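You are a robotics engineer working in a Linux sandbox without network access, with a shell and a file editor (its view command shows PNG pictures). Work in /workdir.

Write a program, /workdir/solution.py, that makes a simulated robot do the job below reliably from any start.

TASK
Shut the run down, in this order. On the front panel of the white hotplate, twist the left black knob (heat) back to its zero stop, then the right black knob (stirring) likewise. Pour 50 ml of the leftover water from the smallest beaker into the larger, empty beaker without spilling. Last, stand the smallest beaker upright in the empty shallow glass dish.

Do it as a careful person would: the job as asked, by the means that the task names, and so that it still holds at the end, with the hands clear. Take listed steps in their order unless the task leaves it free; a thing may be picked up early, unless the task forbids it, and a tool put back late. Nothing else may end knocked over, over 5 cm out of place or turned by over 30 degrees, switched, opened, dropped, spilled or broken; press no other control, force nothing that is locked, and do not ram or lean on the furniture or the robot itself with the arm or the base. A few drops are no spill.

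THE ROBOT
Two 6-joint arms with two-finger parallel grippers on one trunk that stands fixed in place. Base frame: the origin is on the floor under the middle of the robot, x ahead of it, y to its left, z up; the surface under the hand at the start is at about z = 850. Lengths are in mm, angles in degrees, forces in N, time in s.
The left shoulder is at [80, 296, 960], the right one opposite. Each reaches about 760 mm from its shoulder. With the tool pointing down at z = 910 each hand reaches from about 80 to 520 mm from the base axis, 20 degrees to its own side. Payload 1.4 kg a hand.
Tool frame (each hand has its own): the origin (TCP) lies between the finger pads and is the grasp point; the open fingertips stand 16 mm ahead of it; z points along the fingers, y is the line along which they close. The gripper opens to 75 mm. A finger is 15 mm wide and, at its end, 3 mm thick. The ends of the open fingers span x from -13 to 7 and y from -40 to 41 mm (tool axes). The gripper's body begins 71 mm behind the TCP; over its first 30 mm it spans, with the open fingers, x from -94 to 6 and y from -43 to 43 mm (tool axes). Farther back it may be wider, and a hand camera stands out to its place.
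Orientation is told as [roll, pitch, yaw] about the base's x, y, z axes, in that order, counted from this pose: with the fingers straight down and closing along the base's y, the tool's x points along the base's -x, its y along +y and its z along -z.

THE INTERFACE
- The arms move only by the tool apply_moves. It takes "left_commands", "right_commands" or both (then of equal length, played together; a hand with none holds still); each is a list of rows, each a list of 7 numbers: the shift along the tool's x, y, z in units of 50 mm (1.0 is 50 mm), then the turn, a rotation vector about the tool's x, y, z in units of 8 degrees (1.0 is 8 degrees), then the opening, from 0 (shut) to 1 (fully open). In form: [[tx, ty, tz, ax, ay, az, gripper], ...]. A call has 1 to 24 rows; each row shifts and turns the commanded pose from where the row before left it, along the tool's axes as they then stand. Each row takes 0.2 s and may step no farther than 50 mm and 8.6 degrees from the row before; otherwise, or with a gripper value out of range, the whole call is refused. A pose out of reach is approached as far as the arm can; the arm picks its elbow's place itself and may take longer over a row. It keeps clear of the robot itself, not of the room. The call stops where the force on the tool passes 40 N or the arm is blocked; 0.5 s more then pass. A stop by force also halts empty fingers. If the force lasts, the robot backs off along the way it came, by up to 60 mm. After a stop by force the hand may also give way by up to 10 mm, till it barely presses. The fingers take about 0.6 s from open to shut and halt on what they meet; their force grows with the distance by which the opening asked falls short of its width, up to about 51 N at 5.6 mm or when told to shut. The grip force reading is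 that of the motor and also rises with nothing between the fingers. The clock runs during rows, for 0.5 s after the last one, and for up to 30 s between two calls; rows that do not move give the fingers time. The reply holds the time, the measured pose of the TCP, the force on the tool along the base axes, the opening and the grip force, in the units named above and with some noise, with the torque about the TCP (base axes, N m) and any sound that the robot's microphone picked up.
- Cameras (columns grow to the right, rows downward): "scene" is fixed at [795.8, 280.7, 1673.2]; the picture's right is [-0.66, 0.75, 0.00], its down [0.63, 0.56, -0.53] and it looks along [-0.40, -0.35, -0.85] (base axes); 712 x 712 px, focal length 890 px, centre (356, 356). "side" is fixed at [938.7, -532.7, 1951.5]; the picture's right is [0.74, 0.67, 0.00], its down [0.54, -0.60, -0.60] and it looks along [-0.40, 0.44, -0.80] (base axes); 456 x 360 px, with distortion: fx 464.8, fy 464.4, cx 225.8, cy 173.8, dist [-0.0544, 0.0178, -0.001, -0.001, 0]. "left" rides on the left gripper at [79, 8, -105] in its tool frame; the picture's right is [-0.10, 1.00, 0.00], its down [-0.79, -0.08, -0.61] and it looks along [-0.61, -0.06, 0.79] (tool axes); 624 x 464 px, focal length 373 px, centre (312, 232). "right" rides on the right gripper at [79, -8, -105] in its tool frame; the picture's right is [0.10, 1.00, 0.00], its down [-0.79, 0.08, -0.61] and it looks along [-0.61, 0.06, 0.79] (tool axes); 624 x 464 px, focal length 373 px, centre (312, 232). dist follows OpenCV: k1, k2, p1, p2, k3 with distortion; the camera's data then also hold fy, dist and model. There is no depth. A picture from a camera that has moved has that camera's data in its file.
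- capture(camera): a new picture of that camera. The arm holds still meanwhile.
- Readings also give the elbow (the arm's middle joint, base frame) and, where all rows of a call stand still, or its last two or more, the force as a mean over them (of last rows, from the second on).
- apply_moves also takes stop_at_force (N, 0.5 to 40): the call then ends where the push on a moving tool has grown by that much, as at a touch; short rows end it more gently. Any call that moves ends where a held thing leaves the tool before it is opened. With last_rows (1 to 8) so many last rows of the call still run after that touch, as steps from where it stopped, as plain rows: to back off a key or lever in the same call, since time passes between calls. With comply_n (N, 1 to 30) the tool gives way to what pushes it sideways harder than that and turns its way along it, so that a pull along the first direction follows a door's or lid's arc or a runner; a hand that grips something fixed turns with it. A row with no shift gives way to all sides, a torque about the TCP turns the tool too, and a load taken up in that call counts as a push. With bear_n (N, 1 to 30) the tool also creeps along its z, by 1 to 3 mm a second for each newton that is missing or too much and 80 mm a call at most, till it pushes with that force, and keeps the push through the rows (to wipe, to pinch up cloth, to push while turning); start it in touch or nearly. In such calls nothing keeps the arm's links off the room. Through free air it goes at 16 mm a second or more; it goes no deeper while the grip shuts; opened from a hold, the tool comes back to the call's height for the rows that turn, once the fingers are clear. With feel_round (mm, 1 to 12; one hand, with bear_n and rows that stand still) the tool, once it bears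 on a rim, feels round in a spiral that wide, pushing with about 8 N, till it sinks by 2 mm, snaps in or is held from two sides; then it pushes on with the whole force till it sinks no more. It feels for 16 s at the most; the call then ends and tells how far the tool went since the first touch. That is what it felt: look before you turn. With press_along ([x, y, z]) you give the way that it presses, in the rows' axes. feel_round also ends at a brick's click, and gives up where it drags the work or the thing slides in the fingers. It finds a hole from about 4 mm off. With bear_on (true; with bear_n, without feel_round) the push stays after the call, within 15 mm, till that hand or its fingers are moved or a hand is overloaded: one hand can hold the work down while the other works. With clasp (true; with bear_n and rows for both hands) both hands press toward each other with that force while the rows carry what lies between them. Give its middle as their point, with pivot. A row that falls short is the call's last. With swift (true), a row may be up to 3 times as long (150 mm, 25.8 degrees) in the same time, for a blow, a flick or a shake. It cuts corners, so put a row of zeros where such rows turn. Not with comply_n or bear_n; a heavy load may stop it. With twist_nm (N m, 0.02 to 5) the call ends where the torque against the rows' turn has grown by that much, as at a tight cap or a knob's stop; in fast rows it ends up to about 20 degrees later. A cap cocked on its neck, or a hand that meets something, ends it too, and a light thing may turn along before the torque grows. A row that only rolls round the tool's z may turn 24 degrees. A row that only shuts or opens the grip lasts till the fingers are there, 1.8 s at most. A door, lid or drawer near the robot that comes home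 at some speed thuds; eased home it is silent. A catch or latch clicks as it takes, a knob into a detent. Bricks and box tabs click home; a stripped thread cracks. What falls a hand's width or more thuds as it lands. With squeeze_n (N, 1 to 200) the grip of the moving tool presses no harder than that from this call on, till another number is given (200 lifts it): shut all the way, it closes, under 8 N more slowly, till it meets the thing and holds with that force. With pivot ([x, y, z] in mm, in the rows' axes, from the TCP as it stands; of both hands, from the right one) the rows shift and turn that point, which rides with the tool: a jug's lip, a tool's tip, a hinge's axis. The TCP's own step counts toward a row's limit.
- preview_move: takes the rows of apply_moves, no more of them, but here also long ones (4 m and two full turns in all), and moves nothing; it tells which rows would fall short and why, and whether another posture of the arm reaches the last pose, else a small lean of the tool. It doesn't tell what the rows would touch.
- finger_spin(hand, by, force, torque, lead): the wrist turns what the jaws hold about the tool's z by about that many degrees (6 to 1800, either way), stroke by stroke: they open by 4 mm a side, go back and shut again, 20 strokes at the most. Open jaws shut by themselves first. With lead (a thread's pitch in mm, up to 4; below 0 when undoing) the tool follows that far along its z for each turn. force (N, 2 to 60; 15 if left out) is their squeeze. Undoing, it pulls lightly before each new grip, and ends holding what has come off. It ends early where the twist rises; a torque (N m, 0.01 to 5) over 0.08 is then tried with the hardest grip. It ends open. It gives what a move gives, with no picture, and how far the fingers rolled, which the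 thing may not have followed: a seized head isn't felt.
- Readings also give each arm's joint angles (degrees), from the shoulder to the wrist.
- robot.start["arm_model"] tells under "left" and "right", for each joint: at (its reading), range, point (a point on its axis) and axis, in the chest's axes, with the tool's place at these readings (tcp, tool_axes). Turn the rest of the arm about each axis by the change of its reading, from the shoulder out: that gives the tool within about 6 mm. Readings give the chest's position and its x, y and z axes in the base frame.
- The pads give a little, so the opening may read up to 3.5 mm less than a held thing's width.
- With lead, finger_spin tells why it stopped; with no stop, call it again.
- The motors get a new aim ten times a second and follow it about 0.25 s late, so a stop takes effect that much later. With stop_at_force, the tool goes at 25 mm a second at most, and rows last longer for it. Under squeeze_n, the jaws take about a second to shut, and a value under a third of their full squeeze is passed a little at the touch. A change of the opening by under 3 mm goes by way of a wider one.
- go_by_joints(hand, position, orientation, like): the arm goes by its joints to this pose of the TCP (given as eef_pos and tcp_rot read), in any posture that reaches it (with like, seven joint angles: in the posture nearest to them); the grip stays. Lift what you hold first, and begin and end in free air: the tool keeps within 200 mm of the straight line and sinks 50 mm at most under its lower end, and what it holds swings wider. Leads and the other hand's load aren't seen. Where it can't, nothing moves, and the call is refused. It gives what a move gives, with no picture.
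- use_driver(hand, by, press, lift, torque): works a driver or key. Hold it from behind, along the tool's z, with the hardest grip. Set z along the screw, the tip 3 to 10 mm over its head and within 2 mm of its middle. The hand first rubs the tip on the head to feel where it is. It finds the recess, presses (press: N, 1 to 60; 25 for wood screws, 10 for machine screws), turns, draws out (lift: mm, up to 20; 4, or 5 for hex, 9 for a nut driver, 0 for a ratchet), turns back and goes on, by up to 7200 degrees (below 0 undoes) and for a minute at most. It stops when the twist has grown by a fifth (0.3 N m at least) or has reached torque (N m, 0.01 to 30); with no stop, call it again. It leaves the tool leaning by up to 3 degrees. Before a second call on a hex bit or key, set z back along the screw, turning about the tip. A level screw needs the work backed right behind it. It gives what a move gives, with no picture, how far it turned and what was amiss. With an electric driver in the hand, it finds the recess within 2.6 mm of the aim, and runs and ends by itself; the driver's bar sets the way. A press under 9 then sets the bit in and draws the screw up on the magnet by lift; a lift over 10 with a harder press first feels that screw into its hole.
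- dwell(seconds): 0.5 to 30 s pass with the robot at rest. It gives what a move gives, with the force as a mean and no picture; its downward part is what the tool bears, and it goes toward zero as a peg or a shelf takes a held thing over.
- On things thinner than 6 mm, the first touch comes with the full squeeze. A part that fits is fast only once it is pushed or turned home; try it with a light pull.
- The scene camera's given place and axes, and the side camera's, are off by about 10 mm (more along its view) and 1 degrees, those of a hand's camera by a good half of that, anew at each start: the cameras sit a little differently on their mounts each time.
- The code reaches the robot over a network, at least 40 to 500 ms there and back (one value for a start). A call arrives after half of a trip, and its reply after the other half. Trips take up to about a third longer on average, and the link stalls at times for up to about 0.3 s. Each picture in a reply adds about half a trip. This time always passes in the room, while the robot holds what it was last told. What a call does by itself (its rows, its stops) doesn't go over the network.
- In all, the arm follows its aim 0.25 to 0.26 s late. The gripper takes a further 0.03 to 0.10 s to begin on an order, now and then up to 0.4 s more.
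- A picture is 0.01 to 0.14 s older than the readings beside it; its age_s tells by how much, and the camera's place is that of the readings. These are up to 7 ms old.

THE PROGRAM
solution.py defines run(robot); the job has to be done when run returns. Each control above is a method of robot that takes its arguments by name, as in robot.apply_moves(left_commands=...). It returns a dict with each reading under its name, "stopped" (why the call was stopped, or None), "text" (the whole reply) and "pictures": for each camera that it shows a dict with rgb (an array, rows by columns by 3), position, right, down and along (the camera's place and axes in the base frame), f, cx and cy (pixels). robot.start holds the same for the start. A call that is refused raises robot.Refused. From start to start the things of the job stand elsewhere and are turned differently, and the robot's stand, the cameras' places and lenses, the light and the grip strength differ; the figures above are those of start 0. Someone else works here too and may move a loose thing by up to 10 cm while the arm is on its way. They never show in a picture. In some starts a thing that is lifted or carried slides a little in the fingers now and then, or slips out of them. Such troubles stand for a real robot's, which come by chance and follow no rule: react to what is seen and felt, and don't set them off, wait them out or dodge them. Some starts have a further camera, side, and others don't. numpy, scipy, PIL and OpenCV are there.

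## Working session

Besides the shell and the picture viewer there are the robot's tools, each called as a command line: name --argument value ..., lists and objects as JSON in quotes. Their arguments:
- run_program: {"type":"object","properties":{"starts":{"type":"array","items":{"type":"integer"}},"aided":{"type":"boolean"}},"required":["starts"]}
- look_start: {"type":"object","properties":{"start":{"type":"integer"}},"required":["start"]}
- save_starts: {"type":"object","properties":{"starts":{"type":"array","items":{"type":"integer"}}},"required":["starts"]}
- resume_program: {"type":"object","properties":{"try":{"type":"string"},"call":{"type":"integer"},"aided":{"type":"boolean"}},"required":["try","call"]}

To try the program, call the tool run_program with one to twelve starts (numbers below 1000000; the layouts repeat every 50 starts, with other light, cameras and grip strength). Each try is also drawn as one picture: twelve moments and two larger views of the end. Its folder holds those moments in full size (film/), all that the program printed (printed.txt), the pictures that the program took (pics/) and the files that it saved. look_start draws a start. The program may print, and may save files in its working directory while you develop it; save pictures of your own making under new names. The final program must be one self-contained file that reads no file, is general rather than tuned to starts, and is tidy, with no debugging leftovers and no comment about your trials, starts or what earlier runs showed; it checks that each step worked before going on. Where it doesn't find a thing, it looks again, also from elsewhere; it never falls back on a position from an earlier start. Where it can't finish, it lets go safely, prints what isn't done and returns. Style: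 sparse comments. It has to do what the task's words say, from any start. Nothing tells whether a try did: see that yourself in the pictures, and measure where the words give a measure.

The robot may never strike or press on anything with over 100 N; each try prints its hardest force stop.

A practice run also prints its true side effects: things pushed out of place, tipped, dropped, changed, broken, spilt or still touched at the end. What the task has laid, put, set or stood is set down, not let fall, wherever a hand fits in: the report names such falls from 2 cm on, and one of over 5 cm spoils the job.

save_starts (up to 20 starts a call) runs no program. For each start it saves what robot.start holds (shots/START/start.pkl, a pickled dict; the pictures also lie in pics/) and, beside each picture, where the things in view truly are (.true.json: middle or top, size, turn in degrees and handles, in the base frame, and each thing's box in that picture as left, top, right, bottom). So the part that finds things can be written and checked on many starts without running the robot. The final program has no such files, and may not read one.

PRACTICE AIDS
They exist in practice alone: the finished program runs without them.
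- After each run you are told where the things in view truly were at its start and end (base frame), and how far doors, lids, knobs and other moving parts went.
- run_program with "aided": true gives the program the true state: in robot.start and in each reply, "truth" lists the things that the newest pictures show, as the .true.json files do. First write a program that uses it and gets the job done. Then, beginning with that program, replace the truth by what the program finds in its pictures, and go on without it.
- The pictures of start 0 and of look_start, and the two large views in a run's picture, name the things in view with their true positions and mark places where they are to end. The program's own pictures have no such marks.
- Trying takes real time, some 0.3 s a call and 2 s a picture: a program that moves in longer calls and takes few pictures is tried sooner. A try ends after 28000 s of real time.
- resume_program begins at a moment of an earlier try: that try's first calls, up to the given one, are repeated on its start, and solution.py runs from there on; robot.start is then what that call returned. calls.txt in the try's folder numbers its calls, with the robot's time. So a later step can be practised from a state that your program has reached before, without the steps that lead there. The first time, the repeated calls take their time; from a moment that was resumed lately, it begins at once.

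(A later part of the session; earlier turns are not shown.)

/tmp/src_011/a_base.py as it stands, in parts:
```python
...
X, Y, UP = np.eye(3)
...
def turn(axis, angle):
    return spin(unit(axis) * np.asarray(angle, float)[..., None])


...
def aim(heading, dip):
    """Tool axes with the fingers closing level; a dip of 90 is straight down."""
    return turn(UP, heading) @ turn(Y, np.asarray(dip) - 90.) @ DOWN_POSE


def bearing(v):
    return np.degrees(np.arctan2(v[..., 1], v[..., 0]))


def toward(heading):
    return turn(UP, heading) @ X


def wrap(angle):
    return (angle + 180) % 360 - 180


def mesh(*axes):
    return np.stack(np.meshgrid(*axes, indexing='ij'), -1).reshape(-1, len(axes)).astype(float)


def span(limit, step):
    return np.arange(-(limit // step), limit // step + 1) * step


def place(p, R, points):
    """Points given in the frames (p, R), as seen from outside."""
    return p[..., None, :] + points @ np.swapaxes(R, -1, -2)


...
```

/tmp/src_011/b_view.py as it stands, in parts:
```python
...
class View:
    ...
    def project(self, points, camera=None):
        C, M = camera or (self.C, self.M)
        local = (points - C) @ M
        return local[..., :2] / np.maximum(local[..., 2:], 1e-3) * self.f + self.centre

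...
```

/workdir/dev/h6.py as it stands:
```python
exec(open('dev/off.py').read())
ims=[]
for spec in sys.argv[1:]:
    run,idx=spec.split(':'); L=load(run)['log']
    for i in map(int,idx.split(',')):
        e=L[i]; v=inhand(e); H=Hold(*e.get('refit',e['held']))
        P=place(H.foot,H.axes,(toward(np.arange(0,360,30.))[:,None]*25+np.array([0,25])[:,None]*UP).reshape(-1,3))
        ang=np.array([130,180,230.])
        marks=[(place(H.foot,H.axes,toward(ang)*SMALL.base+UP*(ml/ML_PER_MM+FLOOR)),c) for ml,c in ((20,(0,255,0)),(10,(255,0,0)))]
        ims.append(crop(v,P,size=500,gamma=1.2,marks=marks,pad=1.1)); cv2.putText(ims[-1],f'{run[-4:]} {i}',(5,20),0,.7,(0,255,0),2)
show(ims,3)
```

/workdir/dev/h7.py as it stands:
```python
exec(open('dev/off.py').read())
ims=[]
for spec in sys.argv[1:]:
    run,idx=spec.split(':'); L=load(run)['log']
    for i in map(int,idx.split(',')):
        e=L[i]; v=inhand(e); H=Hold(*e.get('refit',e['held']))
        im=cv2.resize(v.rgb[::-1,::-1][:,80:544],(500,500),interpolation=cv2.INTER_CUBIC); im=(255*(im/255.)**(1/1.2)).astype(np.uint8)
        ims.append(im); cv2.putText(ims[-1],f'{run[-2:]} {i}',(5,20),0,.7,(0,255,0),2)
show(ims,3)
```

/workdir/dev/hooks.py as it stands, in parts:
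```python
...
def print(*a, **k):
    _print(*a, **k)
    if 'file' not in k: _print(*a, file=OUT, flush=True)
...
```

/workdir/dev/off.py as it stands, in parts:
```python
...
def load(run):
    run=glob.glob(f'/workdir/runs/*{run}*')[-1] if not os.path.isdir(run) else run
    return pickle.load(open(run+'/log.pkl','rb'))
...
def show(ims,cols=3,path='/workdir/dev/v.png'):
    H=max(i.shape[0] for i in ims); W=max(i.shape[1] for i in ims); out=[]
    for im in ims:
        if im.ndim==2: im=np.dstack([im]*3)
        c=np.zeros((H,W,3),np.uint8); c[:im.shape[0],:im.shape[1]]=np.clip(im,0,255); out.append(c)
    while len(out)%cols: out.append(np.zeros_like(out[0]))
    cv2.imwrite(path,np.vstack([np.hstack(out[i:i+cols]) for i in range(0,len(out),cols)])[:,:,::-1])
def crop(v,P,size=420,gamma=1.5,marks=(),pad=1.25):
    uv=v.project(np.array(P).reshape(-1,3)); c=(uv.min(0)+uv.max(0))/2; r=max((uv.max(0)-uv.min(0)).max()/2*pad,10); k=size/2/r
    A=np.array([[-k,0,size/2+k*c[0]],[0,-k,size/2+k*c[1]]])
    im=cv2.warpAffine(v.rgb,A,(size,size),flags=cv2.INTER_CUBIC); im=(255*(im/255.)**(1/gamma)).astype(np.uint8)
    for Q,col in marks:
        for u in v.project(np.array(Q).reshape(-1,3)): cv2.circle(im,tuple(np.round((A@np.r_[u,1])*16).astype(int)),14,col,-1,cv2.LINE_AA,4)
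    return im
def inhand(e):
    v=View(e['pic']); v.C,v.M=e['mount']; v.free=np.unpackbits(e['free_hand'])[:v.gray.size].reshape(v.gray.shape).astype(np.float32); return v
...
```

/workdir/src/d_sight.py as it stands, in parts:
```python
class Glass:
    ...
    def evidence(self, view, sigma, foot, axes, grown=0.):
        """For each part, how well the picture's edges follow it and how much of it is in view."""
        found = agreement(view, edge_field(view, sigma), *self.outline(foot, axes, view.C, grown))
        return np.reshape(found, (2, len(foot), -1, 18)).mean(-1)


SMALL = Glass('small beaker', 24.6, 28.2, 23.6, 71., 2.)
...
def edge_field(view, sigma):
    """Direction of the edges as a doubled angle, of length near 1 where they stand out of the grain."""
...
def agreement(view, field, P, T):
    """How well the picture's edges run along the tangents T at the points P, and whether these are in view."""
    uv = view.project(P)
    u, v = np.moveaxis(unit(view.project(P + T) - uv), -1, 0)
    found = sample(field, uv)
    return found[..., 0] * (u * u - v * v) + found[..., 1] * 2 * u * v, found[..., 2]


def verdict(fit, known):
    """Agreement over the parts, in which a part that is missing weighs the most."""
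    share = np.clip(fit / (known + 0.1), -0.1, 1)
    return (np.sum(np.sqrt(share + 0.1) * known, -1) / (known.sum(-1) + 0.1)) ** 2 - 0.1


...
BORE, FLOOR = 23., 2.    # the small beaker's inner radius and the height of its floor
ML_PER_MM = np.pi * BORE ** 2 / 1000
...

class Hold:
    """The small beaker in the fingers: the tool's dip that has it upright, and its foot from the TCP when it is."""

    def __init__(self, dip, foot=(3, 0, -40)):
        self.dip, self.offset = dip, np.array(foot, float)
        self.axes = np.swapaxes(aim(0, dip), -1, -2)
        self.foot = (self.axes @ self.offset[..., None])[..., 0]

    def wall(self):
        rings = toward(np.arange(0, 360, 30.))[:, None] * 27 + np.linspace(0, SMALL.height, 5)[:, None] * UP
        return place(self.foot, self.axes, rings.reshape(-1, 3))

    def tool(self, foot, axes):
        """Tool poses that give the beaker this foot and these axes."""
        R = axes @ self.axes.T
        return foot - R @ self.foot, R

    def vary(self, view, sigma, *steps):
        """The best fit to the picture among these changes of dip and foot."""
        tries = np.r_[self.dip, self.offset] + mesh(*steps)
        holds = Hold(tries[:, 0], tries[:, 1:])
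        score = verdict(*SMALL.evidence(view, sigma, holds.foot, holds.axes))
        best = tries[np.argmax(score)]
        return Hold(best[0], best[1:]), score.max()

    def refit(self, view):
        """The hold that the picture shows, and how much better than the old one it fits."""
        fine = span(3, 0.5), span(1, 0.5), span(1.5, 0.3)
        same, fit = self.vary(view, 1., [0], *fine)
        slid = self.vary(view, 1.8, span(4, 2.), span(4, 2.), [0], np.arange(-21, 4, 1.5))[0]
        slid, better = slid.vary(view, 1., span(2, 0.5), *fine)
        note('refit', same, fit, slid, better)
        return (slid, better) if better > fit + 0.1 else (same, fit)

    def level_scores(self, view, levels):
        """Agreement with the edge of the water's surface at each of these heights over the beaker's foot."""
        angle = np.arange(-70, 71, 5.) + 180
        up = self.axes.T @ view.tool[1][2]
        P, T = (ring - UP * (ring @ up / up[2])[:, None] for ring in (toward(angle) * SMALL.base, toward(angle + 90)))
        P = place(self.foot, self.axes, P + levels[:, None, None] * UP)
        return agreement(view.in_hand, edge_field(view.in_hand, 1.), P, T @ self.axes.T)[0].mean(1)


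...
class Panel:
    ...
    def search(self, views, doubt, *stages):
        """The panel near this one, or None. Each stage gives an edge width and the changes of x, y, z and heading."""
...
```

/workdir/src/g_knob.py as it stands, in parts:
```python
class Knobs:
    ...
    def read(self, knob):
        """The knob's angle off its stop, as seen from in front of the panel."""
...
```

View /workdir/dev/v.png

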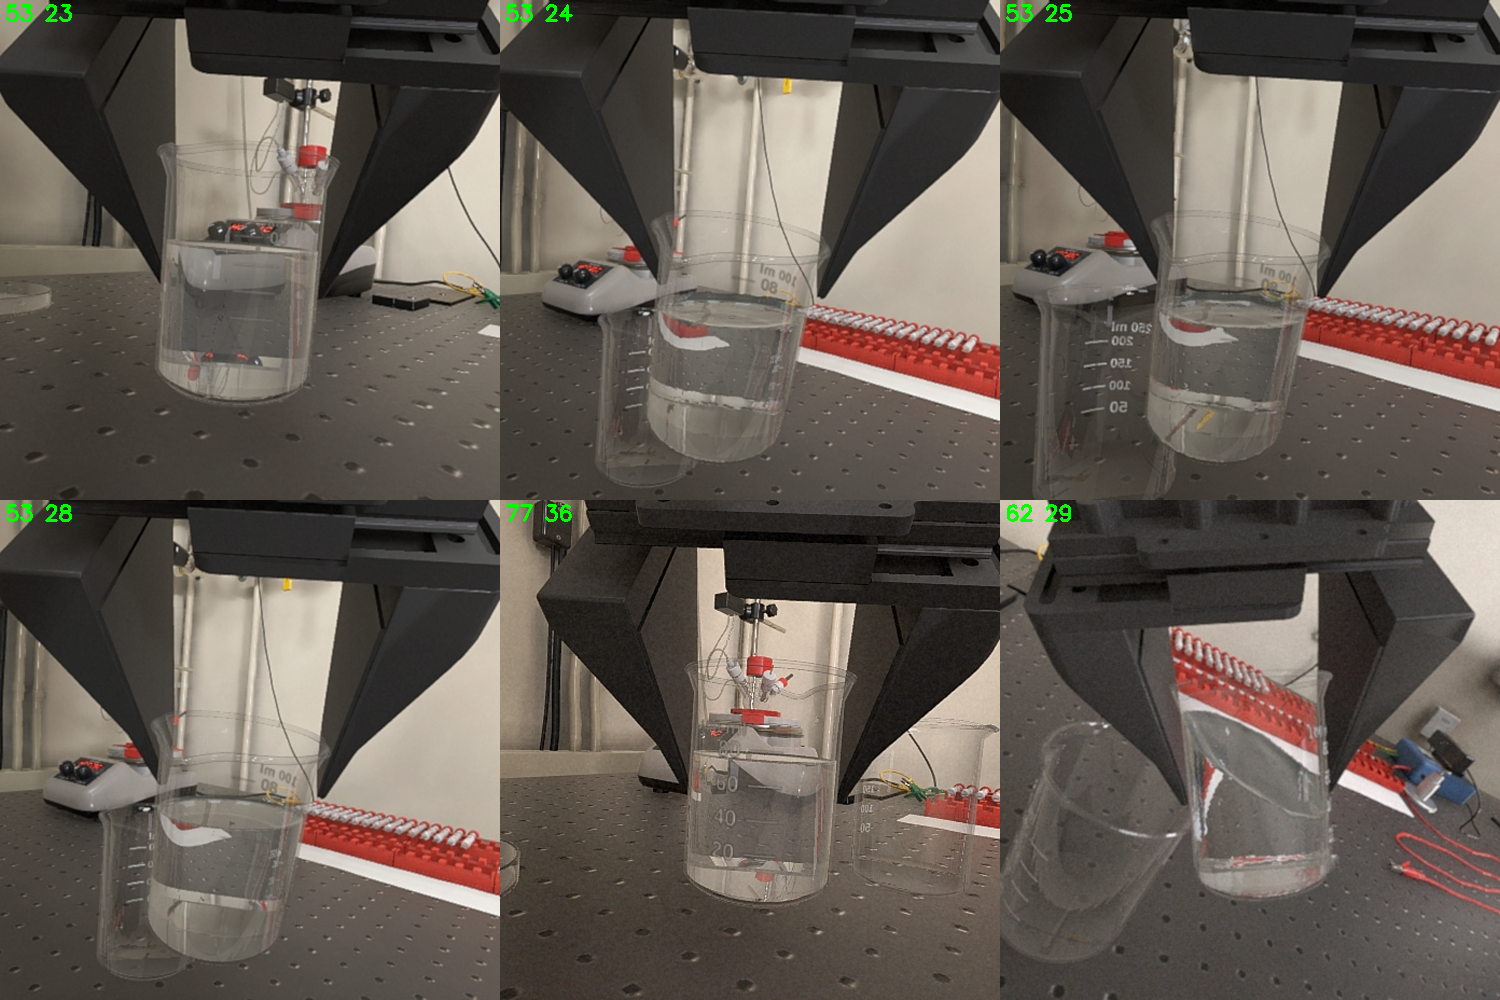

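```bash
cd /workdir && python - <<'EOF'
import re
s=open('src/d_sight.py').read()
old=s[s.index('class Hold:'):s.index('    def level_scores')]
new='''class Hold:
    """The small beaker in the fingers: the tool's dip and roll that have it upright, and its foot from the TCP then."""

    def __init__(self, dip, foot=(3, 0, -40), roll=0.):
        self.dip, self.roll, self.offset = dip, roll, np.array(foot, float)
        self.axes = np.swapaxes(turn(X, roll) @ aim(0, dip), -1, -2)
        self.foot = (self.axes @ self.offset[..., None])[..., 0]

    def wall(self, below=0.):
        rings = toward(np.arange(0, 360, 30.))[:, None] * 27 + np.linspace(-below, SMALL.height, 6)[:, None] * UP
        return place(self.foot, self.axes, rings.reshape(-1, 3))

    def tool(self, foot, axes):
        """Tool poses that give the beaker this foot and these axes."""
        R = axes @ self.axes.T
        return foot - R @ self.foot, R

    def vary(self, view, sigma, *steps):
        """The best fit to the picture among these changes of dip, roll and foot."""
        tries = np.r_[self.dip, self.roll, self.offset] + mesh(*steps)
        holds = Hold(tries[:, 0], tries[:, 2:], tries[:, 1])
        score = verdict(*SMALL.evidence(view, sigma, holds.foot, holds.axes))
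        best = tries[np.argmax(score)]
        return Hold(best[0], best[2:], best[1]), score.max()

    def refit(self, view):
        """The hold that the picture shows, how well it fits, and whether the beaker has slid."""
        fine = span(3, 0.5), span(1, 0.5), span(1.5, 0.3)
        same, fit = self.vary(view, 1., [0], [0], *fine)
        if fit > 0.4:
            return same, fit, False
        slid = self.vary(view, 1.8, span(12, 4.), span(12, 3.), span(9, 3.), [0], np.arange(-68 - self.offset[2], 4, 1.5))[0]
        for _ in range(2):
            slid = slid.vary(view, 1., span(3, 1.), span(2, 1.), span(1, 1.), span(1, 1.), span(1, 0.5))[0]
            slid, better = slid.vary(view, 1., [0], [0], *fine)
        note('refit', same, fit, slid, better)
        return (slid, better, True) if better > fit + 0.1 else (same, fit, False)

'''
s=s.replace(old,new)
open('src/d_sight.py','w').write(s)
EOF
cat > dev/h8.py <<'EOF'
exec(open('dev/off.py').read())
def note(k,same,fit,slid,better): print('      wide %.1f %.1f'%(slid.dip,slid.roll),slid.offset,'%.2f'%better)
for run in sys.argv[1:]:
    log=load(run)['log']; print(run)
    n=0
    for i,e in enumerate(log):
        if 'held' in e and n<9:
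            n+=1
            v=inhand(e); H=Hold(*e['held']); t=time.time(); slid,fit,moved=H.refit(v)
            p,R=e['tool']; c=p+R@(slid.foot+slid.axes[:,2]*35.5); T=e['truth'].get('small beaker')
            print(i,'w',e['width'],'%.1f %.1f'%(slid.dip,slid.roll),slid.offset,'%.2f'%fit,moved,'tilt %.1f'%np.degrees(np.arccos((R@slid.axes)[2,2])),T and (T['tilt'],c-T['centre']),'%.1fs'%(time.time()-t))
EOF
python dev/h8.py 012_start53 012_start83  012_start70 012_start62 012_start77
```

```text
012_start53
23 w 51.2 40.9 0.0 [ -2.2   0.5 -39.8] 0.47 False tilt 0.1 (0, array([ 7.6, -1.1, -0.2])) 0.0s
      wide 52.9 -4.0 [ -2.2   1.5 -62.5] 0.43
24 w 52.5 52.9 -4.0 [ -2.2   1.5 -62.5] 0.43 True tilt 12.9 (13, array([ 6.9, -0.5, -0.8])) 0.3s
      wide 52.9 -5.0 [ -2.2   1.  -62.3] 0.50
25 w 52.5 52.9 -5.0 [ -2.2   1.  -62.3] 0.50 True tilt 13.4 (13, array([ 7.8, -1. ,  0.2])) 0.3s
      wide 51.9 -6.0 [ -0.2   0.  -62.4] 0.44
26 w 52.5 51.9 -6.0 [ -0.2   0.  -62.4] 0.44 True tilt 12.5 (12, array([ 9.2, -0.8,  0.4])) 0.3s
      wide 51.9 -5.0 [ -1.2   1.  -62.4] 0.48
27 w 52.5 51.9 -5.0 [ -1.2   1.  -62.4] 0.48 True tilt 11.8 (12, array([8.5, 0. , 0.4])) 0.3s
      wide 51.9 -5.0 [ -1.2   1.5 -62.5] 0.43
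28 w 52.5 51.9 -5.0 [ -1.2   1.5 -62.5] 0.43 True tilt 12.0 (12, array([ 7.8, -0.2,  0. ])) 0.3s
      wide 52.9 -4.0 [ -0.7   1.5 -62.8] 0.47
29 w 52.5 52.9 -4.0 [ -0.7   1.5 -62.8] 0.47 True tilt 12.3 (12, array([9.1, 0.2, 0.1])) 0.3s
      wide 51.9 -6.0 [  0.3   0.  -62.7] 0.45
30 w 52.5 51.9 -6.0 [  0.3   0.  -62.7] 0.45 True tilt 12.7 (13, array([ 9.5, -0.6, -0.5])) 0.3s
      wide 52.9 -4.0 [ -1.2   1.5 -62.8] 0.49
31 w 52.5 52.9 -4.0 [ -1.2   1.5 -62.8] 0.49 True tilt 12.5 (12, array([ 8.2,  0.3, -0.2])) 0.3s
012_start83
      wide 33.4 -4.0 [  2.8   0.5 -32. ] 0.39
29 w 51.2 36.4 0.0 [  3.3  -0.5 -31.3] 0.35 False tilt 0.3 (1, array([ 1.4,  0.7, -0.3])) 0.4s
30 w 51.2 36.4 0.0 [  3.8   1.  -31.3] 0.43 False tilt 0.9 (1, array([ 0.5,  3. , -0.9])) 0.0s
31 w 51.2 36.4 0.0 [  3.3   1.  -31.6] 0.42 False tilt 0.5 (1, array([ 1.3,  2.1, -0.4])) 0.0s
32 w 51.2 36.4 0.0 [  1.3   0.  -31.9] 0.48 False tilt 42.3 (41, array([0.1, 1. , 0.8])) 0.0s
33 w 50.8 36.4 0.0 [  3.3   0.5 -31.6] 0.54 False tilt 70.9 (70, array([ 0.7,  2.2, -0.2])) 0.0s
      wide 36.4 -2.0 [  4.8   0.5 -31. ] 0.44
34 w 50.8 36.4 0.0 [  4.3   0.5 -30.7] 0.39 False tilt 0.2 (1, array([1.6, 2.2, 0.6])) 0.3s
35 w 50.8 36.4 0.0 [  3.8   0.5 -31. ] 0.51 False tilt 0.4 (1, array([ 1.2,  2.8, -0. ])) 0.0s
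36 w 50.8 36.4 0.0 [  2.3   0.5 -31. ] 0.45 False tilt 0.4 (1, array([0.5, 0.6, 0.3])) 0.0s
012_start70
29 w 54.2 29.8 0.0 [  7.5   0.5 -51.8] 0.44 False tilt 0.4 (1, array([1.4, 2.5, 0.6])) 0.0s
30 w 53.8 29.8 0.0 [  5.    1.5 -50.6] 0.44 False tilt 0.7 (2, array([-1.4,  1.8, -1.2])) 0.0s
31 w 53.8 29.8 0.0 [  6.5   1.5 -50. ] 0.43 False tilt 0.4 (2, array([-0.7,  3.8,  0. ])) 0.0s
32 w 53.8 29.8 0.0 [  6.5   1.5 -50. ] 0.49 False tilt 42.9 (41, array([-1.2,  3.9, -1.4])) 0.0s
33 w 53.4 29.8 0.0 [  6.5   1.5 -49.4] 0.49 False tilt 71.1 (69, array([-0.8,  3. , -1.4])) 0.0s
      wide 30.8 0.0 [  6.5   1.5 -50. ] 0.40
34 w 53.4 29.8 0.0 [  6.5   1.5 -50. ] 0.39 False tilt 0.2 (2, array([-0.5,  1.8, -0.4])) 0.2s
      wide 30.8 4.0 [  3.   -0.5 -48.9] 0.46
35 w 53.0 30.8 4.0 [  3.   -0.5 -48.9] 0.46 True tilt 4.3 (4, array([-1.1,  1.9, -1.2])) 0.2s
      wide 31.8 3.0 [  4.    0.  -48.3] 0.47
36 w 53.0 31.8 3.0 [  4.    0.  -48.3] 0.47 True tilt 3.9 (4, array([-2.4,  2.5, -0.2])) 0.2s
012_start62
26 w 52.1 40.9 0.0 [  2.2  -1.  -41. ] 0.45 False tilt 0.3 (0, array([12.4, -2. , -0.3])) 0.0s
27 w 52.1 40.9 0.0 [  1.7  -1.5 -41. ] 0.46 False tilt 0.3 (0, array([13.6, -2. ,  0.2])) 0.0s
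28 w 52.1 40.9 0.0 [  1.7  -1.5 -41. ] 0.44 False tilt 0.2 (0, array([13. , -2.2, -0.8])) 0.0s
      wide 35.9 -1.0 [  2.2  -1.5 -42. ] 0.37
29 w 52.1 40.9 0.0 [  0.2  -0.5 -40.4] 0.32 False tilt 41.9 (42, array([12.5,  0.5, -1. ])) 0.2s
      wide 38.9 -1.0 [  0.2   0.  -40.2] 0.41
30 w 52.1 40.9 0.0 [  1.2  -0.5 -40.4] 0.37 False tilt 70.6 (70, array([12.8,  0.4, -2.3])) 0.2s
      wide 41.9 -1.0 [  2.7  -1.5 -40.8] 0.38
31 w 52.1 40.9 0.0 [  1.2  -0.5 -40.7] 0.36 False tilt 0.7 (1, array([12.5, -1.3,  0. ])) 0.2s
      wide 35.9 -3.0 [  0.7  -1.5 -40.7] 0.38
32 w 52.1 40.9 0.0 [  1.7  -0.5 -40.7] 0.37 False tilt 54.4 (54, array([14. , -0.4, -2.1])) 0.2s
      wide 46.9 0.0 [ -4.3   0.  -38.1] 0.41
33 w 52.1 40.9 0.0 [  1.2  -0.5 -40.4] 0.38 False tilt 74.5 (74, array([13.2,  0.5, -1.9])) 0.2s
      wide 43.9 2.0 [ -1.3   0.  -40. ] 0.40
34 w 52.1 40.9 0.0 [  1.2  -0.5 -41. ] 0.34 False tilt 0.4 (1, array([12. , -0.9, -0.6])) 0.2s
012_start77
29 w 52.0 41.0 0.0 [  2.8   0.  -41. ] 0.61 False tilt 0.5 (0, array([15.6,  5.4, -0.3])) 0.0s
30 w 52.0 41.0 0.0 [  1.8   0.  -41.3] 0.49 False tilt 0.3 (1, array([15.1,  4.6, -0.9])) 0.0s
35 w 52.0 40.6 0.0 [  0.2  -0.5 -40.3] 0.42 False tilt 0.2 (0, array([15.8,  7.1, -0.3])) 0.0s
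36 w 52.0 40.6 0.0 [ -0.8   0.  -40.6] 0.41 False tilt 0.3 (0, array([14.6,  7.2,  0.1])) 0.0s
      wide 23.0 0.0 [  7.3   1.  -44.8] 0.38
41 w 52.0 41.0 0.0 [  1.3   0.5 -40.1] 0.37 False tilt 0.5 (0, array([14.9,  8.2,  0.2])) 0.2s
      wide 24.0 -1.0 [  4.3   1.  -43. ] 0.34
42 w 52.0 41.0 0.0 [  1.3   0.  -40.4] 0.35 False tilt 0.1 (0, array([15.4,  7.3, -0.7])) 0.2s
      wide 25.1 0.0 [  3.1   0.  -42.3] 0.34
47 w 51.7 41.1 0.0 [  1.1  -0.5 -39.1] 0.37 False tilt 0.2 (0, array([16.3,  7.9,  0.5])) 0.2s
      wide 41.1 0.0 [  0.1   0.5 -39.6] 0.40
48 w 51.7 41.1 0.0 [  0.1   0.5 -39.7] 0.40 False tilt 0.5 (0, array([14.7,  7.5, -0.8])) 0.2s
53 w 51.7 40.8 0.0 [  0.7   0.  -40.8] 0.52 False tilt 0.3 (0, array([14.2,  5.3, -0.9])) 0.0s
```

```bash
cd /workdir && python - <<'EOF'
s=open('src/d_sight.py').read()
old=s[s.index('    def refit(self, view):'):s.index('    def level_scores')]
new='''    def refit(self, view):
        """The hold that the picture shows, how well it fits, and whether the beaker has slid."""
        fine = span(3, 0.5), span(1, 0.5), span(1.5, 0.3)
        same, fit = self.vary(view, 1., [0], [0], *fine)
        best = same, fit + 0.1, False
        drops = np.arange(-68 - self.offset[2], 4, 1.5)
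        for hold in (same, self.vary(view, 1.8, span(12, 4.), span(12, 3.), span(9, 3.), [0], drops)[0]):
            for _ in range(2):
                hold = hold.vary(view, 1., span(3, 1.), span(2, 1.), span(1, 1.), span(1, 1.), span(1, 0.5))[0]
                hold, better = hold.vary(view, 1., [0], [0], *fine)
            note('refit', same, fit, hold, better)
            if better > max(best[1], 0.3):
                best = hold, better, True
        return best if best[2] else (same, fit, False)

'''
s=s.replace(old,new)
open('src/d_sight.py','w').write(s)
EOF
cat > dev/h9.py <<'EOF'
exec(open('dev/off.py').read())
# level scores, near and far arcs
def scores(self, view, up, levels, mid):
    angle = np.arange(-70, 71, 5.) + mid
    P, T = (ring - UP * (ring @ up / up[2])[:, None] for ring in (toward(angle) * SMALL.base, toward(angle + 90)))
    P = place(self.foot, self.axes, P + levels[:, None, None] * UP)
    return agreement(view, edge_field(view, 1.), P, T @ self.axes.T)[0].mean(1)
ml=np.arange(8,100,.25); lv=ml/ML_PER_MM+FLOOR
def peaks(sc): 
    pk=[i for i in range(len(sc)) if sc[i]==sc[max(i-6,0):i+7].max()]
    return ' '.join('%.1f:%.2f'%(ml[i],sc[i]) for i in sorted(pk,key=lambda i:-sc[i])[:3])
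for run in sys.argv[1:]:
    log=load(run)['log']; print(run)
    for i,e in enumerate(log):
        if 'held' in e:
            v=inhand(e); H=Hold(*e.get('refit',e['held'])); up=H.axes.T@e['tool'][1][2]
            if up[2]>0.99:
                a,b=scores(H,v,up,lv,180),scores(H,v,up,lv,0)
                print(i,'near',peaks(a),'| far',peaks(b),'| both',peaks((a+b)/2))
EOF
python dev/h9.py 012_start83  012_start70 012_start62 012_start85 012_start77
```

```text
012_start83
29 near 67.8:0.72 11.8:0.52 39.2:0.37 | far 75.0:0.70 37.5:0.67 68.5:0.65 | both 68.0:0.67 38.5:0.44 72.8:0.26
30 near 67.5:0.80 11.2:0.38 63.0:0.20 | far 74.0:0.77 68.5:0.35 16.0:-0.05 | both 68.0:0.54 74.0:0.28 10.8:0.10
31 near 68.0:0.82 8.0:0.35 12.5:0.30 | far 74.0:0.77 68.8:0.33 8.5:0.21 | both 68.5:0.55 8.0:0.28 12.5:0.22
34 near 17.8:0.83 23.0:0.48 26.0:0.45 | far 16.2:0.96 8.0:0.56 24.2:0.36 | both 17.2:0.86 8.0:0.44 23.0:0.41
35 near 18.5:0.76 23.5:0.53 11.5:0.39 | far 16.8:0.93 43.0:0.64 9.2:0.51 | both 18.2:0.82 43.5:0.50 23.5:0.35
36 near 18.5:0.81 25.5:0.56 11.2:0.48 | far 17.2:0.95 61.2:0.68 9.5:0.53 | both 18.0:0.86 10.5:0.46 61.2:0.36
012_start70
29 near 67.8:0.61 8.2:0.44 41.5:0.37 | far 71.5:0.73 37.5:0.57 15.5:0.08 | both 67.8:0.53 37.2:0.20 41.5:0.18
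30 near 68.2:0.64 8.0:0.32 14.2:0.28 | far 73.0:0.70 91.8:0.19 8.0:0.18 | both 68.2:0.40 8.0:0.25 14.8:0.08
31 near 67.2:0.68 8.0:0.25 12.8:0.15 | far 72.0:0.79 28.5:0.12 15.2:0.11 | both 67.5:0.45 71.8:0.24 8.0:0.12
34 near 20.0:0.57 27.8:0.42 13.5:0.32 | far 19.5:0.87 10.2:0.26 28.5:0.20 | both 19.8:0.71 28.0:0.30 10.0:0.27
35 near 29.0:0.40 10.0:0.15 8.0:0.14 | far 21.0:0.74 83.8:0.19 13.8:0.02 | both 21.2:0.41 29.0:0.07 10.0:0.04
36 near 28.8:0.36 8.5:0.24 13.8:0.12 | far 21.0:0.79 14.0:0.12 84.5:0.06 | both 21.5:0.41 28.8:0.15 13.8:0.12
012_start62
26 near 68.0:0.75 72.8:0.66 14.0:0.61 | far 66.2:0.93 69.0:0.90 61.5:0.70 | both 68.0:0.82 13.5:0.31 61.5:0.29
27 near 68.8:0.74 33.0:0.60 12.8:0.51 | far 66.5:0.94 62.2:0.79 15.2:0.49 | both 67.8:0.80 15.5:0.48 33.0:0.42
28 near 68.2:0.73 35.2:0.59 13.5:0.52 | far 66.5:0.92 62.2:0.80 17.8:0.50 | both 67.5:0.80 15.5:0.45 18.5:0.44
31 near 43.5:0.72 11.8:0.70 48.0:0.68 | far 36.2:0.86 11.0:0.81 29.8:0.75 | both 11.5:0.74 30.0:0.53 33.8:0.48
34 near 46.0:0.73 51.0:0.71 8.8:0.52 | far 39.5:0.88 33.5:0.79 8.0:0.64 | both 8.0:0.58 45.8:0.43 40.2:0.43
37 near 46.8:0.73 51.2:0.67 25.2:0.29 | far 40.0:0.88 33.8:0.77 62.0:0.30 | both 45.8:0.44 40.2:0.44 51.2:0.38
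38 near 8.0:0.39 67.2:0.35 98.0:0.31 | far 8.0:0.54 62.0:0.54 99.8:0.53 | both 8.0:0.47 99.5:0.38 67.8:0.36
012_start85
23 near 11.8:0.62 67.5:0.60 17.8:0.24 | far 67.8:0.71 20.8:0.34 34.5:0.28 | both 67.5:0.65 11.5:0.28 45.0:0.22
24 near 68.2:0.86 10.2:0.56 12.2:0.54 | far 69.5:0.92 14.5:0.23 23.5:0.19 | both 68.8:0.86 13.5:0.32 10.0:0.26
25 near 67.8:0.85 12.0:0.64 16.0:0.54 | far 68.8:0.93 8.0:0.19 19.5:0.18 | both 68.0:0.86 9.2:0.34 19.8:0.26
28 near 15.8:0.85 31.0:0.75 10.2:0.62 | far 14.8:0.94 23.2:0.87 43.5:0.41 | both 15.5:0.88 23.0:0.52 35.5:0.46
29 near 16.2:0.68 12.0:0.55 31.5:0.52 | far 14.0:0.86 17.2:0.81 55.0:0.78 | both 16.2:0.73 57.0:0.43 66.0:0.36
30 near 16.2:0.73 8.0:0.45 75.5:0.40 | far 14.8:0.86 79.0:0.75 89.5:0.39 | both 16.0:0.78 78.2:0.40 29.2:0.17
012_start77
29 near 67.0:0.82 11.8:0.68 18.8:0.42 | far 66.0:0.94 31.0:0.42 22.0:0.32 | both 67.0:0.87 19.2:0.31 11.8:0.30
30 near 67.5:0.79 13.0:0.71 55.5:0.30 | far 67.5:0.95 43.8:0.60 49.0:0.38 | both 67.5:0.87 63.8:0.47 42.0:0.36
35 near 67.2:0.70 69.2:0.70 13.8:0.44 | far 66.0:0.89 87.8:0.21 42.8:0.20 | both 66.8:0.77 62.5:0.37 13.8:0.19
36 near 68.8:0.78 14.8:0.39 19.0:0.28 | far 66.8:0.90 83.2:0.24 87.5:0.18 | both 67.8:0.79 82.8:0.17 14.8:0.16
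41 near 67.8:0.75 70.0:0.74 13.8:0.40 | far 66.2:0.90 86.2:0.50 76.2:0.28 | both 67.2:0.80 85.8:0.41 13.8:0.15
42 near 68.5:0.79 14.0:0.38 19.2:0.22 | far 66.8:0.91 83.2:0.20 42.0:0.20 | both 67.8:0.80 63.2:0.39 13.8:0.17
47 near 69.0:0.76 67.0:0.74 13.2:0.44 | far 66.2:0.91 83.5:0.19 42.5:0.18 | both 66.8:0.81 13.0:0.20 18.5:0.12
48 near 69.8:0.80 14.5:0.40 19.2:0.33 | far 67.2:0.86 81.2:0.42 76.5:0.17 | both 68.2:0.74 81.0:0.32 63.8:0.32
53 near 68.2:0.77 13.2:0.69 52.8:0.37 | far 67.5:0.96 43.0:0.65 51.0:0.38 | both 68.0:0.86 43.2:0.35 51.5:0.32
54 near 11.5:0.73 68.0:0.70 48.0:0.40 | far 67.5:0.89 35.5:0.68 53.8:0.29 | both 67.8:0.79 11.5:0.35 36.5:0.33
```

```bash
cd /workdir && python dev/h6.py 012_start62:31,34 012_start85:28 012_start83:34 012_start70:34,35; grep -E 'tilt|level|pour' runs/012_start62/trace.txt | cut -c1-170
```

```text
  hold Hold(40.9,[  2.2  -1.  -41. ]) 0.45 centre [602.4 169.  912.7] tilt 0.34 err [12.4 -2.  -0.3] true tilt 0
  pour left -11.18 55
  hold Hold(40.9,[  1.7  -1.5 -41. ]) 0.46 centre [ 360.6 -126.   994.2] tilt 0.32 err [13.6 -2.   0.2] true tilt 0
  hold Hold(40.9,[  1.7  -1.5 -41. ]) 0.44 centre [ 424.  -137.2  972.2] tilt 0.20 err [13.  -2.2 -0.8] true tilt 0
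  level [(68.5, 0.73), (52.8, 0.12), (99.2, -0.14), (94.0, -0.15)]
  tilt 42.37 41.99
  hold Hold(40.9,[  0.2  -0.5 -40.4]) 0.32 centre [ 458.5 -112.5  985. ] tilt 41.89 err [12.5  0.5 -1. ] true tilt 42
  tilt 70.71 70.57
  tilt 74.71 74.63
  tilt 0 0.54
  hold Hold(40.9,[  1.2  -0.5 -40.7]) 0.36 centre [ 436.5 -139.3  935. ] tilt 0.68 err [12.5 -1.3  0. ] true tilt 1
  level [(43.8, 0.69), (48.2, 0.68), (30.5, 0.34), (65.0, 0.26)]
  poured 24.75
  tilt 54.33 54.38
  hold Hold(40.9,[  1.7  -0.5 -40.7]) 0.37 centre [ 458.  -115.4  983.9] tilt 54.36 err [14.  -0.4 -2.1] true tilt 54
  tilt 74.71 74.53
  tilt 78.71 78.78
  tilt 0 0.31
  hold Hold(40.9,[  1.2  -0.5 -41. ]) 0.34 centre [ 437.  -138.9  929.4] tilt 0.35 err [12.  -0.9 -0.6] true tilt 1
  level [(45.5, 0.7), (27.2, 0.3), (29.8, 0.26), (36.2, 0.04)]
  poured 23.00
  tilt 53.55 53.66
  hold Hold(40.9,[ -0.8  -0.5 -41. ]) 0.36 centre [ 455.5 -114.9  983.7] tilt 53.54 err [11.5  1.1 -0.3] true tilt 53
  tilt 78.71 78.68
  tilt 82.71 82.63
  tilt 0 0.59
  hold Hold(40.9,[  1.2  -1.5 -41.3]) 0.33 centre [ 436.8 -139.7  927.9] tilt 0.69 err [11.8 -1.7 -1.1] true tilt 1
  level [(46.0, 0.73), (24.5, 0.3), (19.8, 0.05), (36.0, 0.01)]
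  poured 22.50
Stopped: the water does not run as it should. Not done: pour the water, stand the beaker in the dish.
  hold Hold(40.9,[ -0.3  -0.5 -41.3]) 0.34 centre [ 383.9 -150.5  911.5] tilt 0.31 err [10.9 -0.5 -1.5] true tilt 0
```

View /workdir/dev/v.png

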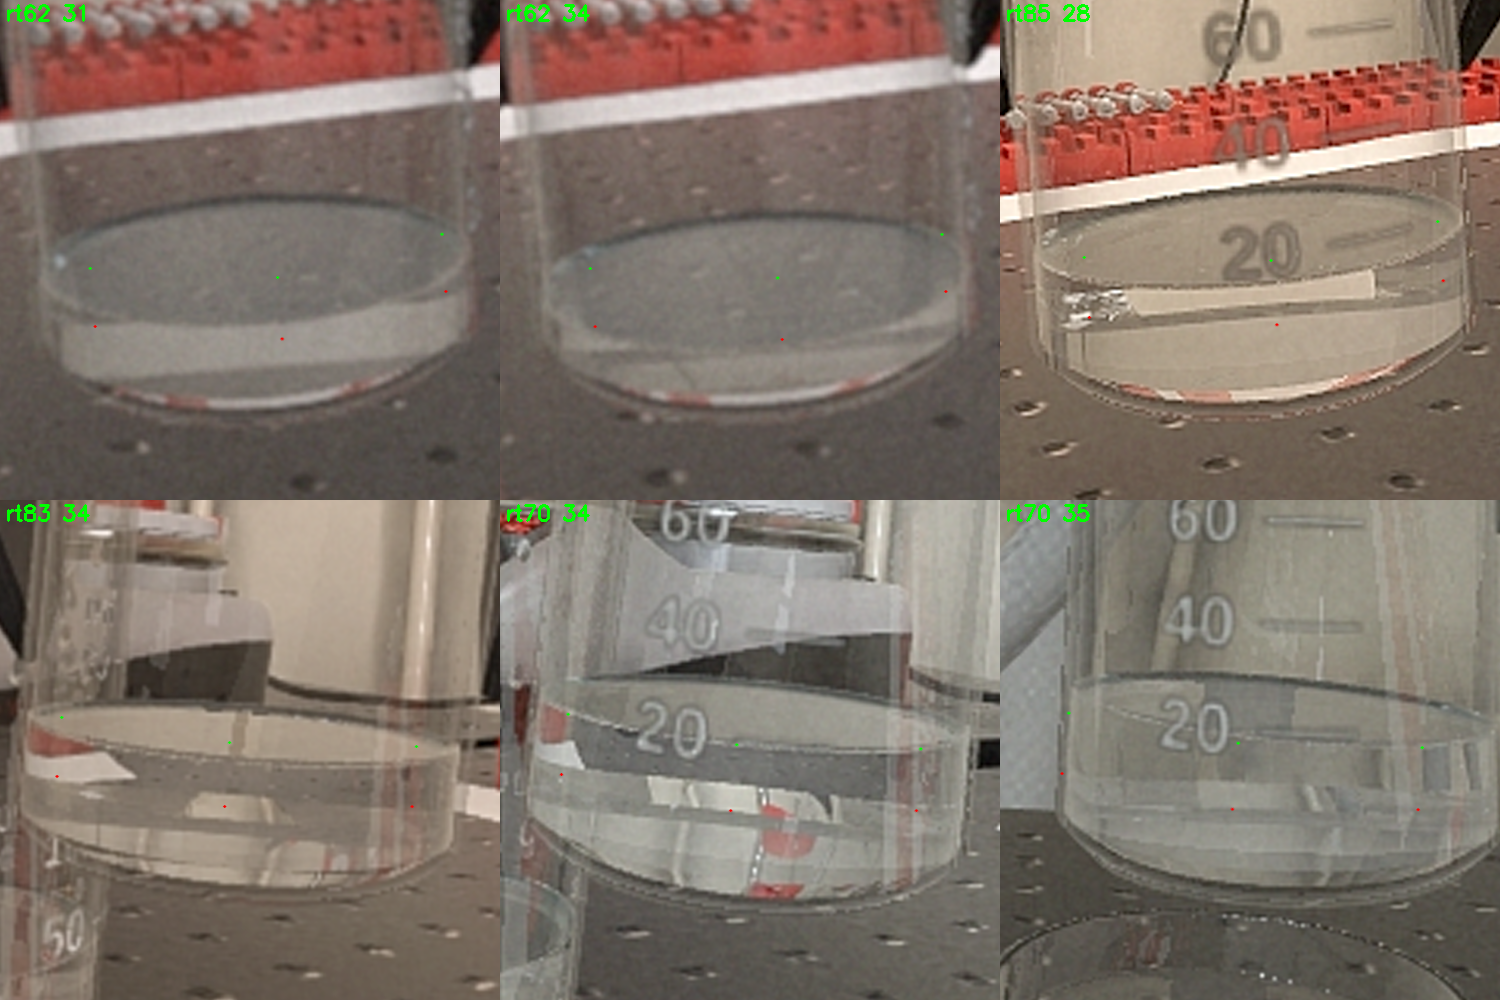

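```bash
cd /workdir && cat > dev/sp.py <<'EOF'
exec(open('dev/off.py').read())
import re
for run in sys.argv[1:]:
    d=glob.glob(f'/workdir/runs/*{run}*')[-1]; log=load(d)['log']
    T=open(d+'/trace.txt').read()
    m=re.search(r'  pour (\w+) (\S+) (\S+)',T)
    if not m: continue
    hd,way=float(m[2]),float(m[3])
    ys=[e['truth']['small beaker']['yaw'] for e in log if 'held' in e and 'small beaker' in e['truth']]
    print(run,m[1],'heading',hd,'way',way,'yaws',ys[:4],'spout off pour dir %.0f'%wrap(ys[2]+180-hd-way) if len(ys)>2 else '')
    print('   ',re.findall(r'level \[(\(.*?\))',T),re.findall(r'  tilt (\S+ \S+)',T))
EOF
python dev/sp.py 012_start83  012_start70 012_start62 012_start85 011_start51 011_start58 011_start83 011_start85 010_start150 009_start100 008_start52; python dev/h7.py 012_start62:30,33 012_start85:27 012_start83:33 012_start70:33 012_start83:32
```

```text
012_start83 right heading 37.62 way 45.0 yaws [-86.0, -68.0, -68.0, -61.0] spout off pour dir 29
    ['(67.8, 0.8)', '(20.5, 0.77)'] ['42.83 42.38', '71.13 71.02', '75.13 75.12', '0 0.29']
012_start70 right heading 49.53 way 45.0 yaws [25.0, 37.0, 37.0, 31.0] spout off pour dir 122
    ['(67.5, 0.64)', '(20.0, 0.57)'] ['42.98 42.81', '71.28 71.11', '75.28 74.91', '0 0.40']
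012_start62 left heading -11.18 way 55.0 yaws [39.0, 56.0, 56.0, 60.0] spout off pour dir -168
    ['(68.5, 0.73)', '(43.8, 0.69)', '(45.5, 0.7)', '(46.0, 0.73)'] ['42.37 41.99', '70.71 70.57', '74.71 74.63', '0 0.54', '54.33 54.38', '74.71 74.53', '78.71 78.78', '0 0.31', '53.55 53.66', '78.71 78.68', '82.71 82.63', '0 0.59']
012_start85 left heading -19.83 way 65.0 yaws [-50.0, -18.0, -19.0, -24.0] spout off pour dir 116
    ['(68.0, 0.84)', '(16.0, 0.84)'] ['42.68 42.41', '70.99 71.03', '74.99 75.23', '0 0.42']
011_start51 right heading 42.48 way 45.0 yaws [125.0, 142.0, 142.0, 150.0] spout off pour dir -125
    ['(67.5, 0.72)', '(20.5, 0.72)', '(12.8, 0.65)'] []
011_start58 right heading 42.24 way 45.0 yaws [132.0, 142.0, 142.0, 150.0] spout off pour dir -125
    ['(67.5, 0.78)', '(21.0, 0.8)', '(19.5, 0.62)', '(19.2, 0.67)', '(14.2, 0.49)'] []
010_start150 right heading 13.11 way 45.0 yaws [-95.0, -75.0, -75.0, -67.0] spout off pour dir 47
    ['(77.8, 0.74)', '(30.7, 0.65)', '(19.7, 0.21)'] []
009_start100 right heading 23.03 way 45.0 yaws [-95.0, -70.0, -70.0, -62.0] spout off pour dir 42
    ['(75.0, 0.75)', '(25.2, 0.12)'] []Traceback (most recent call last):
  File "/workdir/dev/sp.py", line 5, in <module>
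    T=open(d+'/trace.txt').read()
      ~~~~^^^^^^^^^^^^^^^^
FileNotFoundError: [Errno 2] No such file or directory: '/workdir/runs/008_start52/trace.txt'
```

View /workdir/dev/v.png

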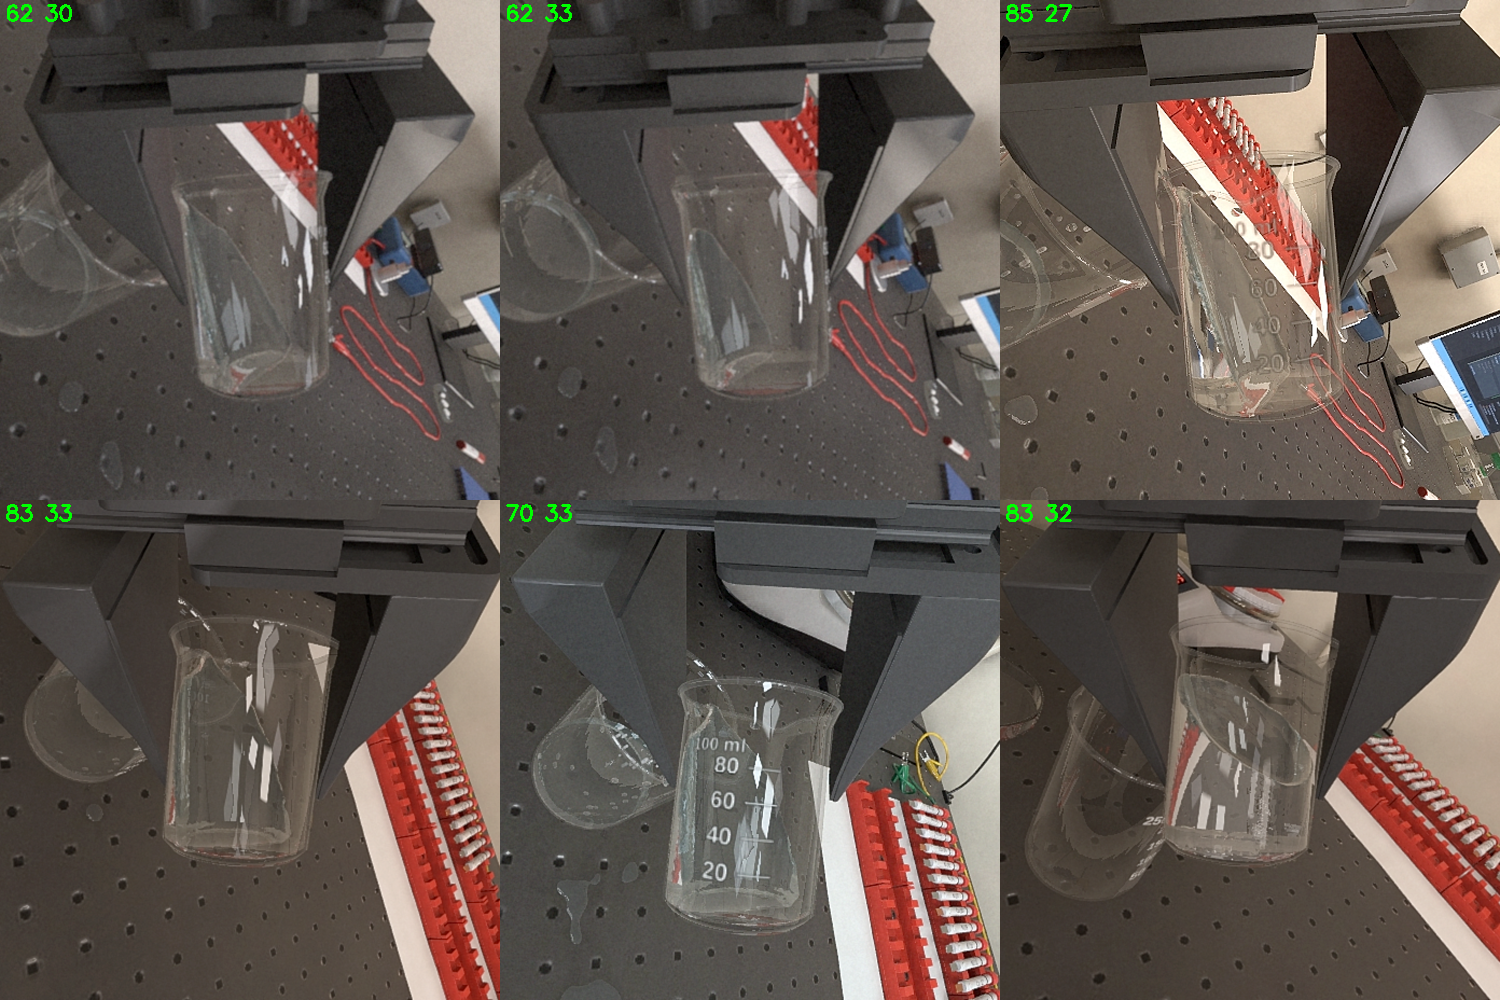

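```bash
cd /workdir && cat > dev/h10.py <<'EOF'
exec(open('dev/off.py').read())
ims=[]
for spec in sys.argv[1:]:
    run,idx=spec.split(':'); L=load(run)['log']
    for i in map(int,idx.split(',')):
        e=L[i]; v=inhand(e); H=Hold(*e.get('refit',e['held']))
        P=place(H.foot,H.axes,(toward(np.arange(0,360,30.))[:,None]*30+np.array([45,72])[:,None]*UP).reshape(-1,3))
        hd=bearing(e['tool'][1][:,2]); y=e['truth']['small beaker']['yaw']
        marks=[(place(H.foot,H.axes,(toward(y-hd+o)*30+UP*71)[None]),c) for o,c in ((0,(255,0,0)),(90,(0,255,0)),(180,(0,128,255)),(270,(255,255,0)))]
        im=crop(v,P,size=500,gamma=1.2,pad=1.1)
        uv=v.project(P); c=(uv.min(0)+uv.max(0))/2; r=(uv.max(0)-uv.min(0)).max()/2*1.1; k=250/r
        for Q,col in marks:
            u=v.project(Q)[0]; cv2.circle(im,tuple((250-k*(u-c)).astype(int)),5,col,-1)
        ims.append(im); cv2.putText(ims[-1],f'{run[-4:]} {i} yaw-hd {wrap(y-hd):.0f}',(5,20),0,.7,(0,255,0),2)
show(ims,3)
EOF
python dev/h10.py 012_start62:28 012_start85:25 012_start83:31 012_start70:31 012_start77:36 012_start53:23
```

```text
(no output)
```

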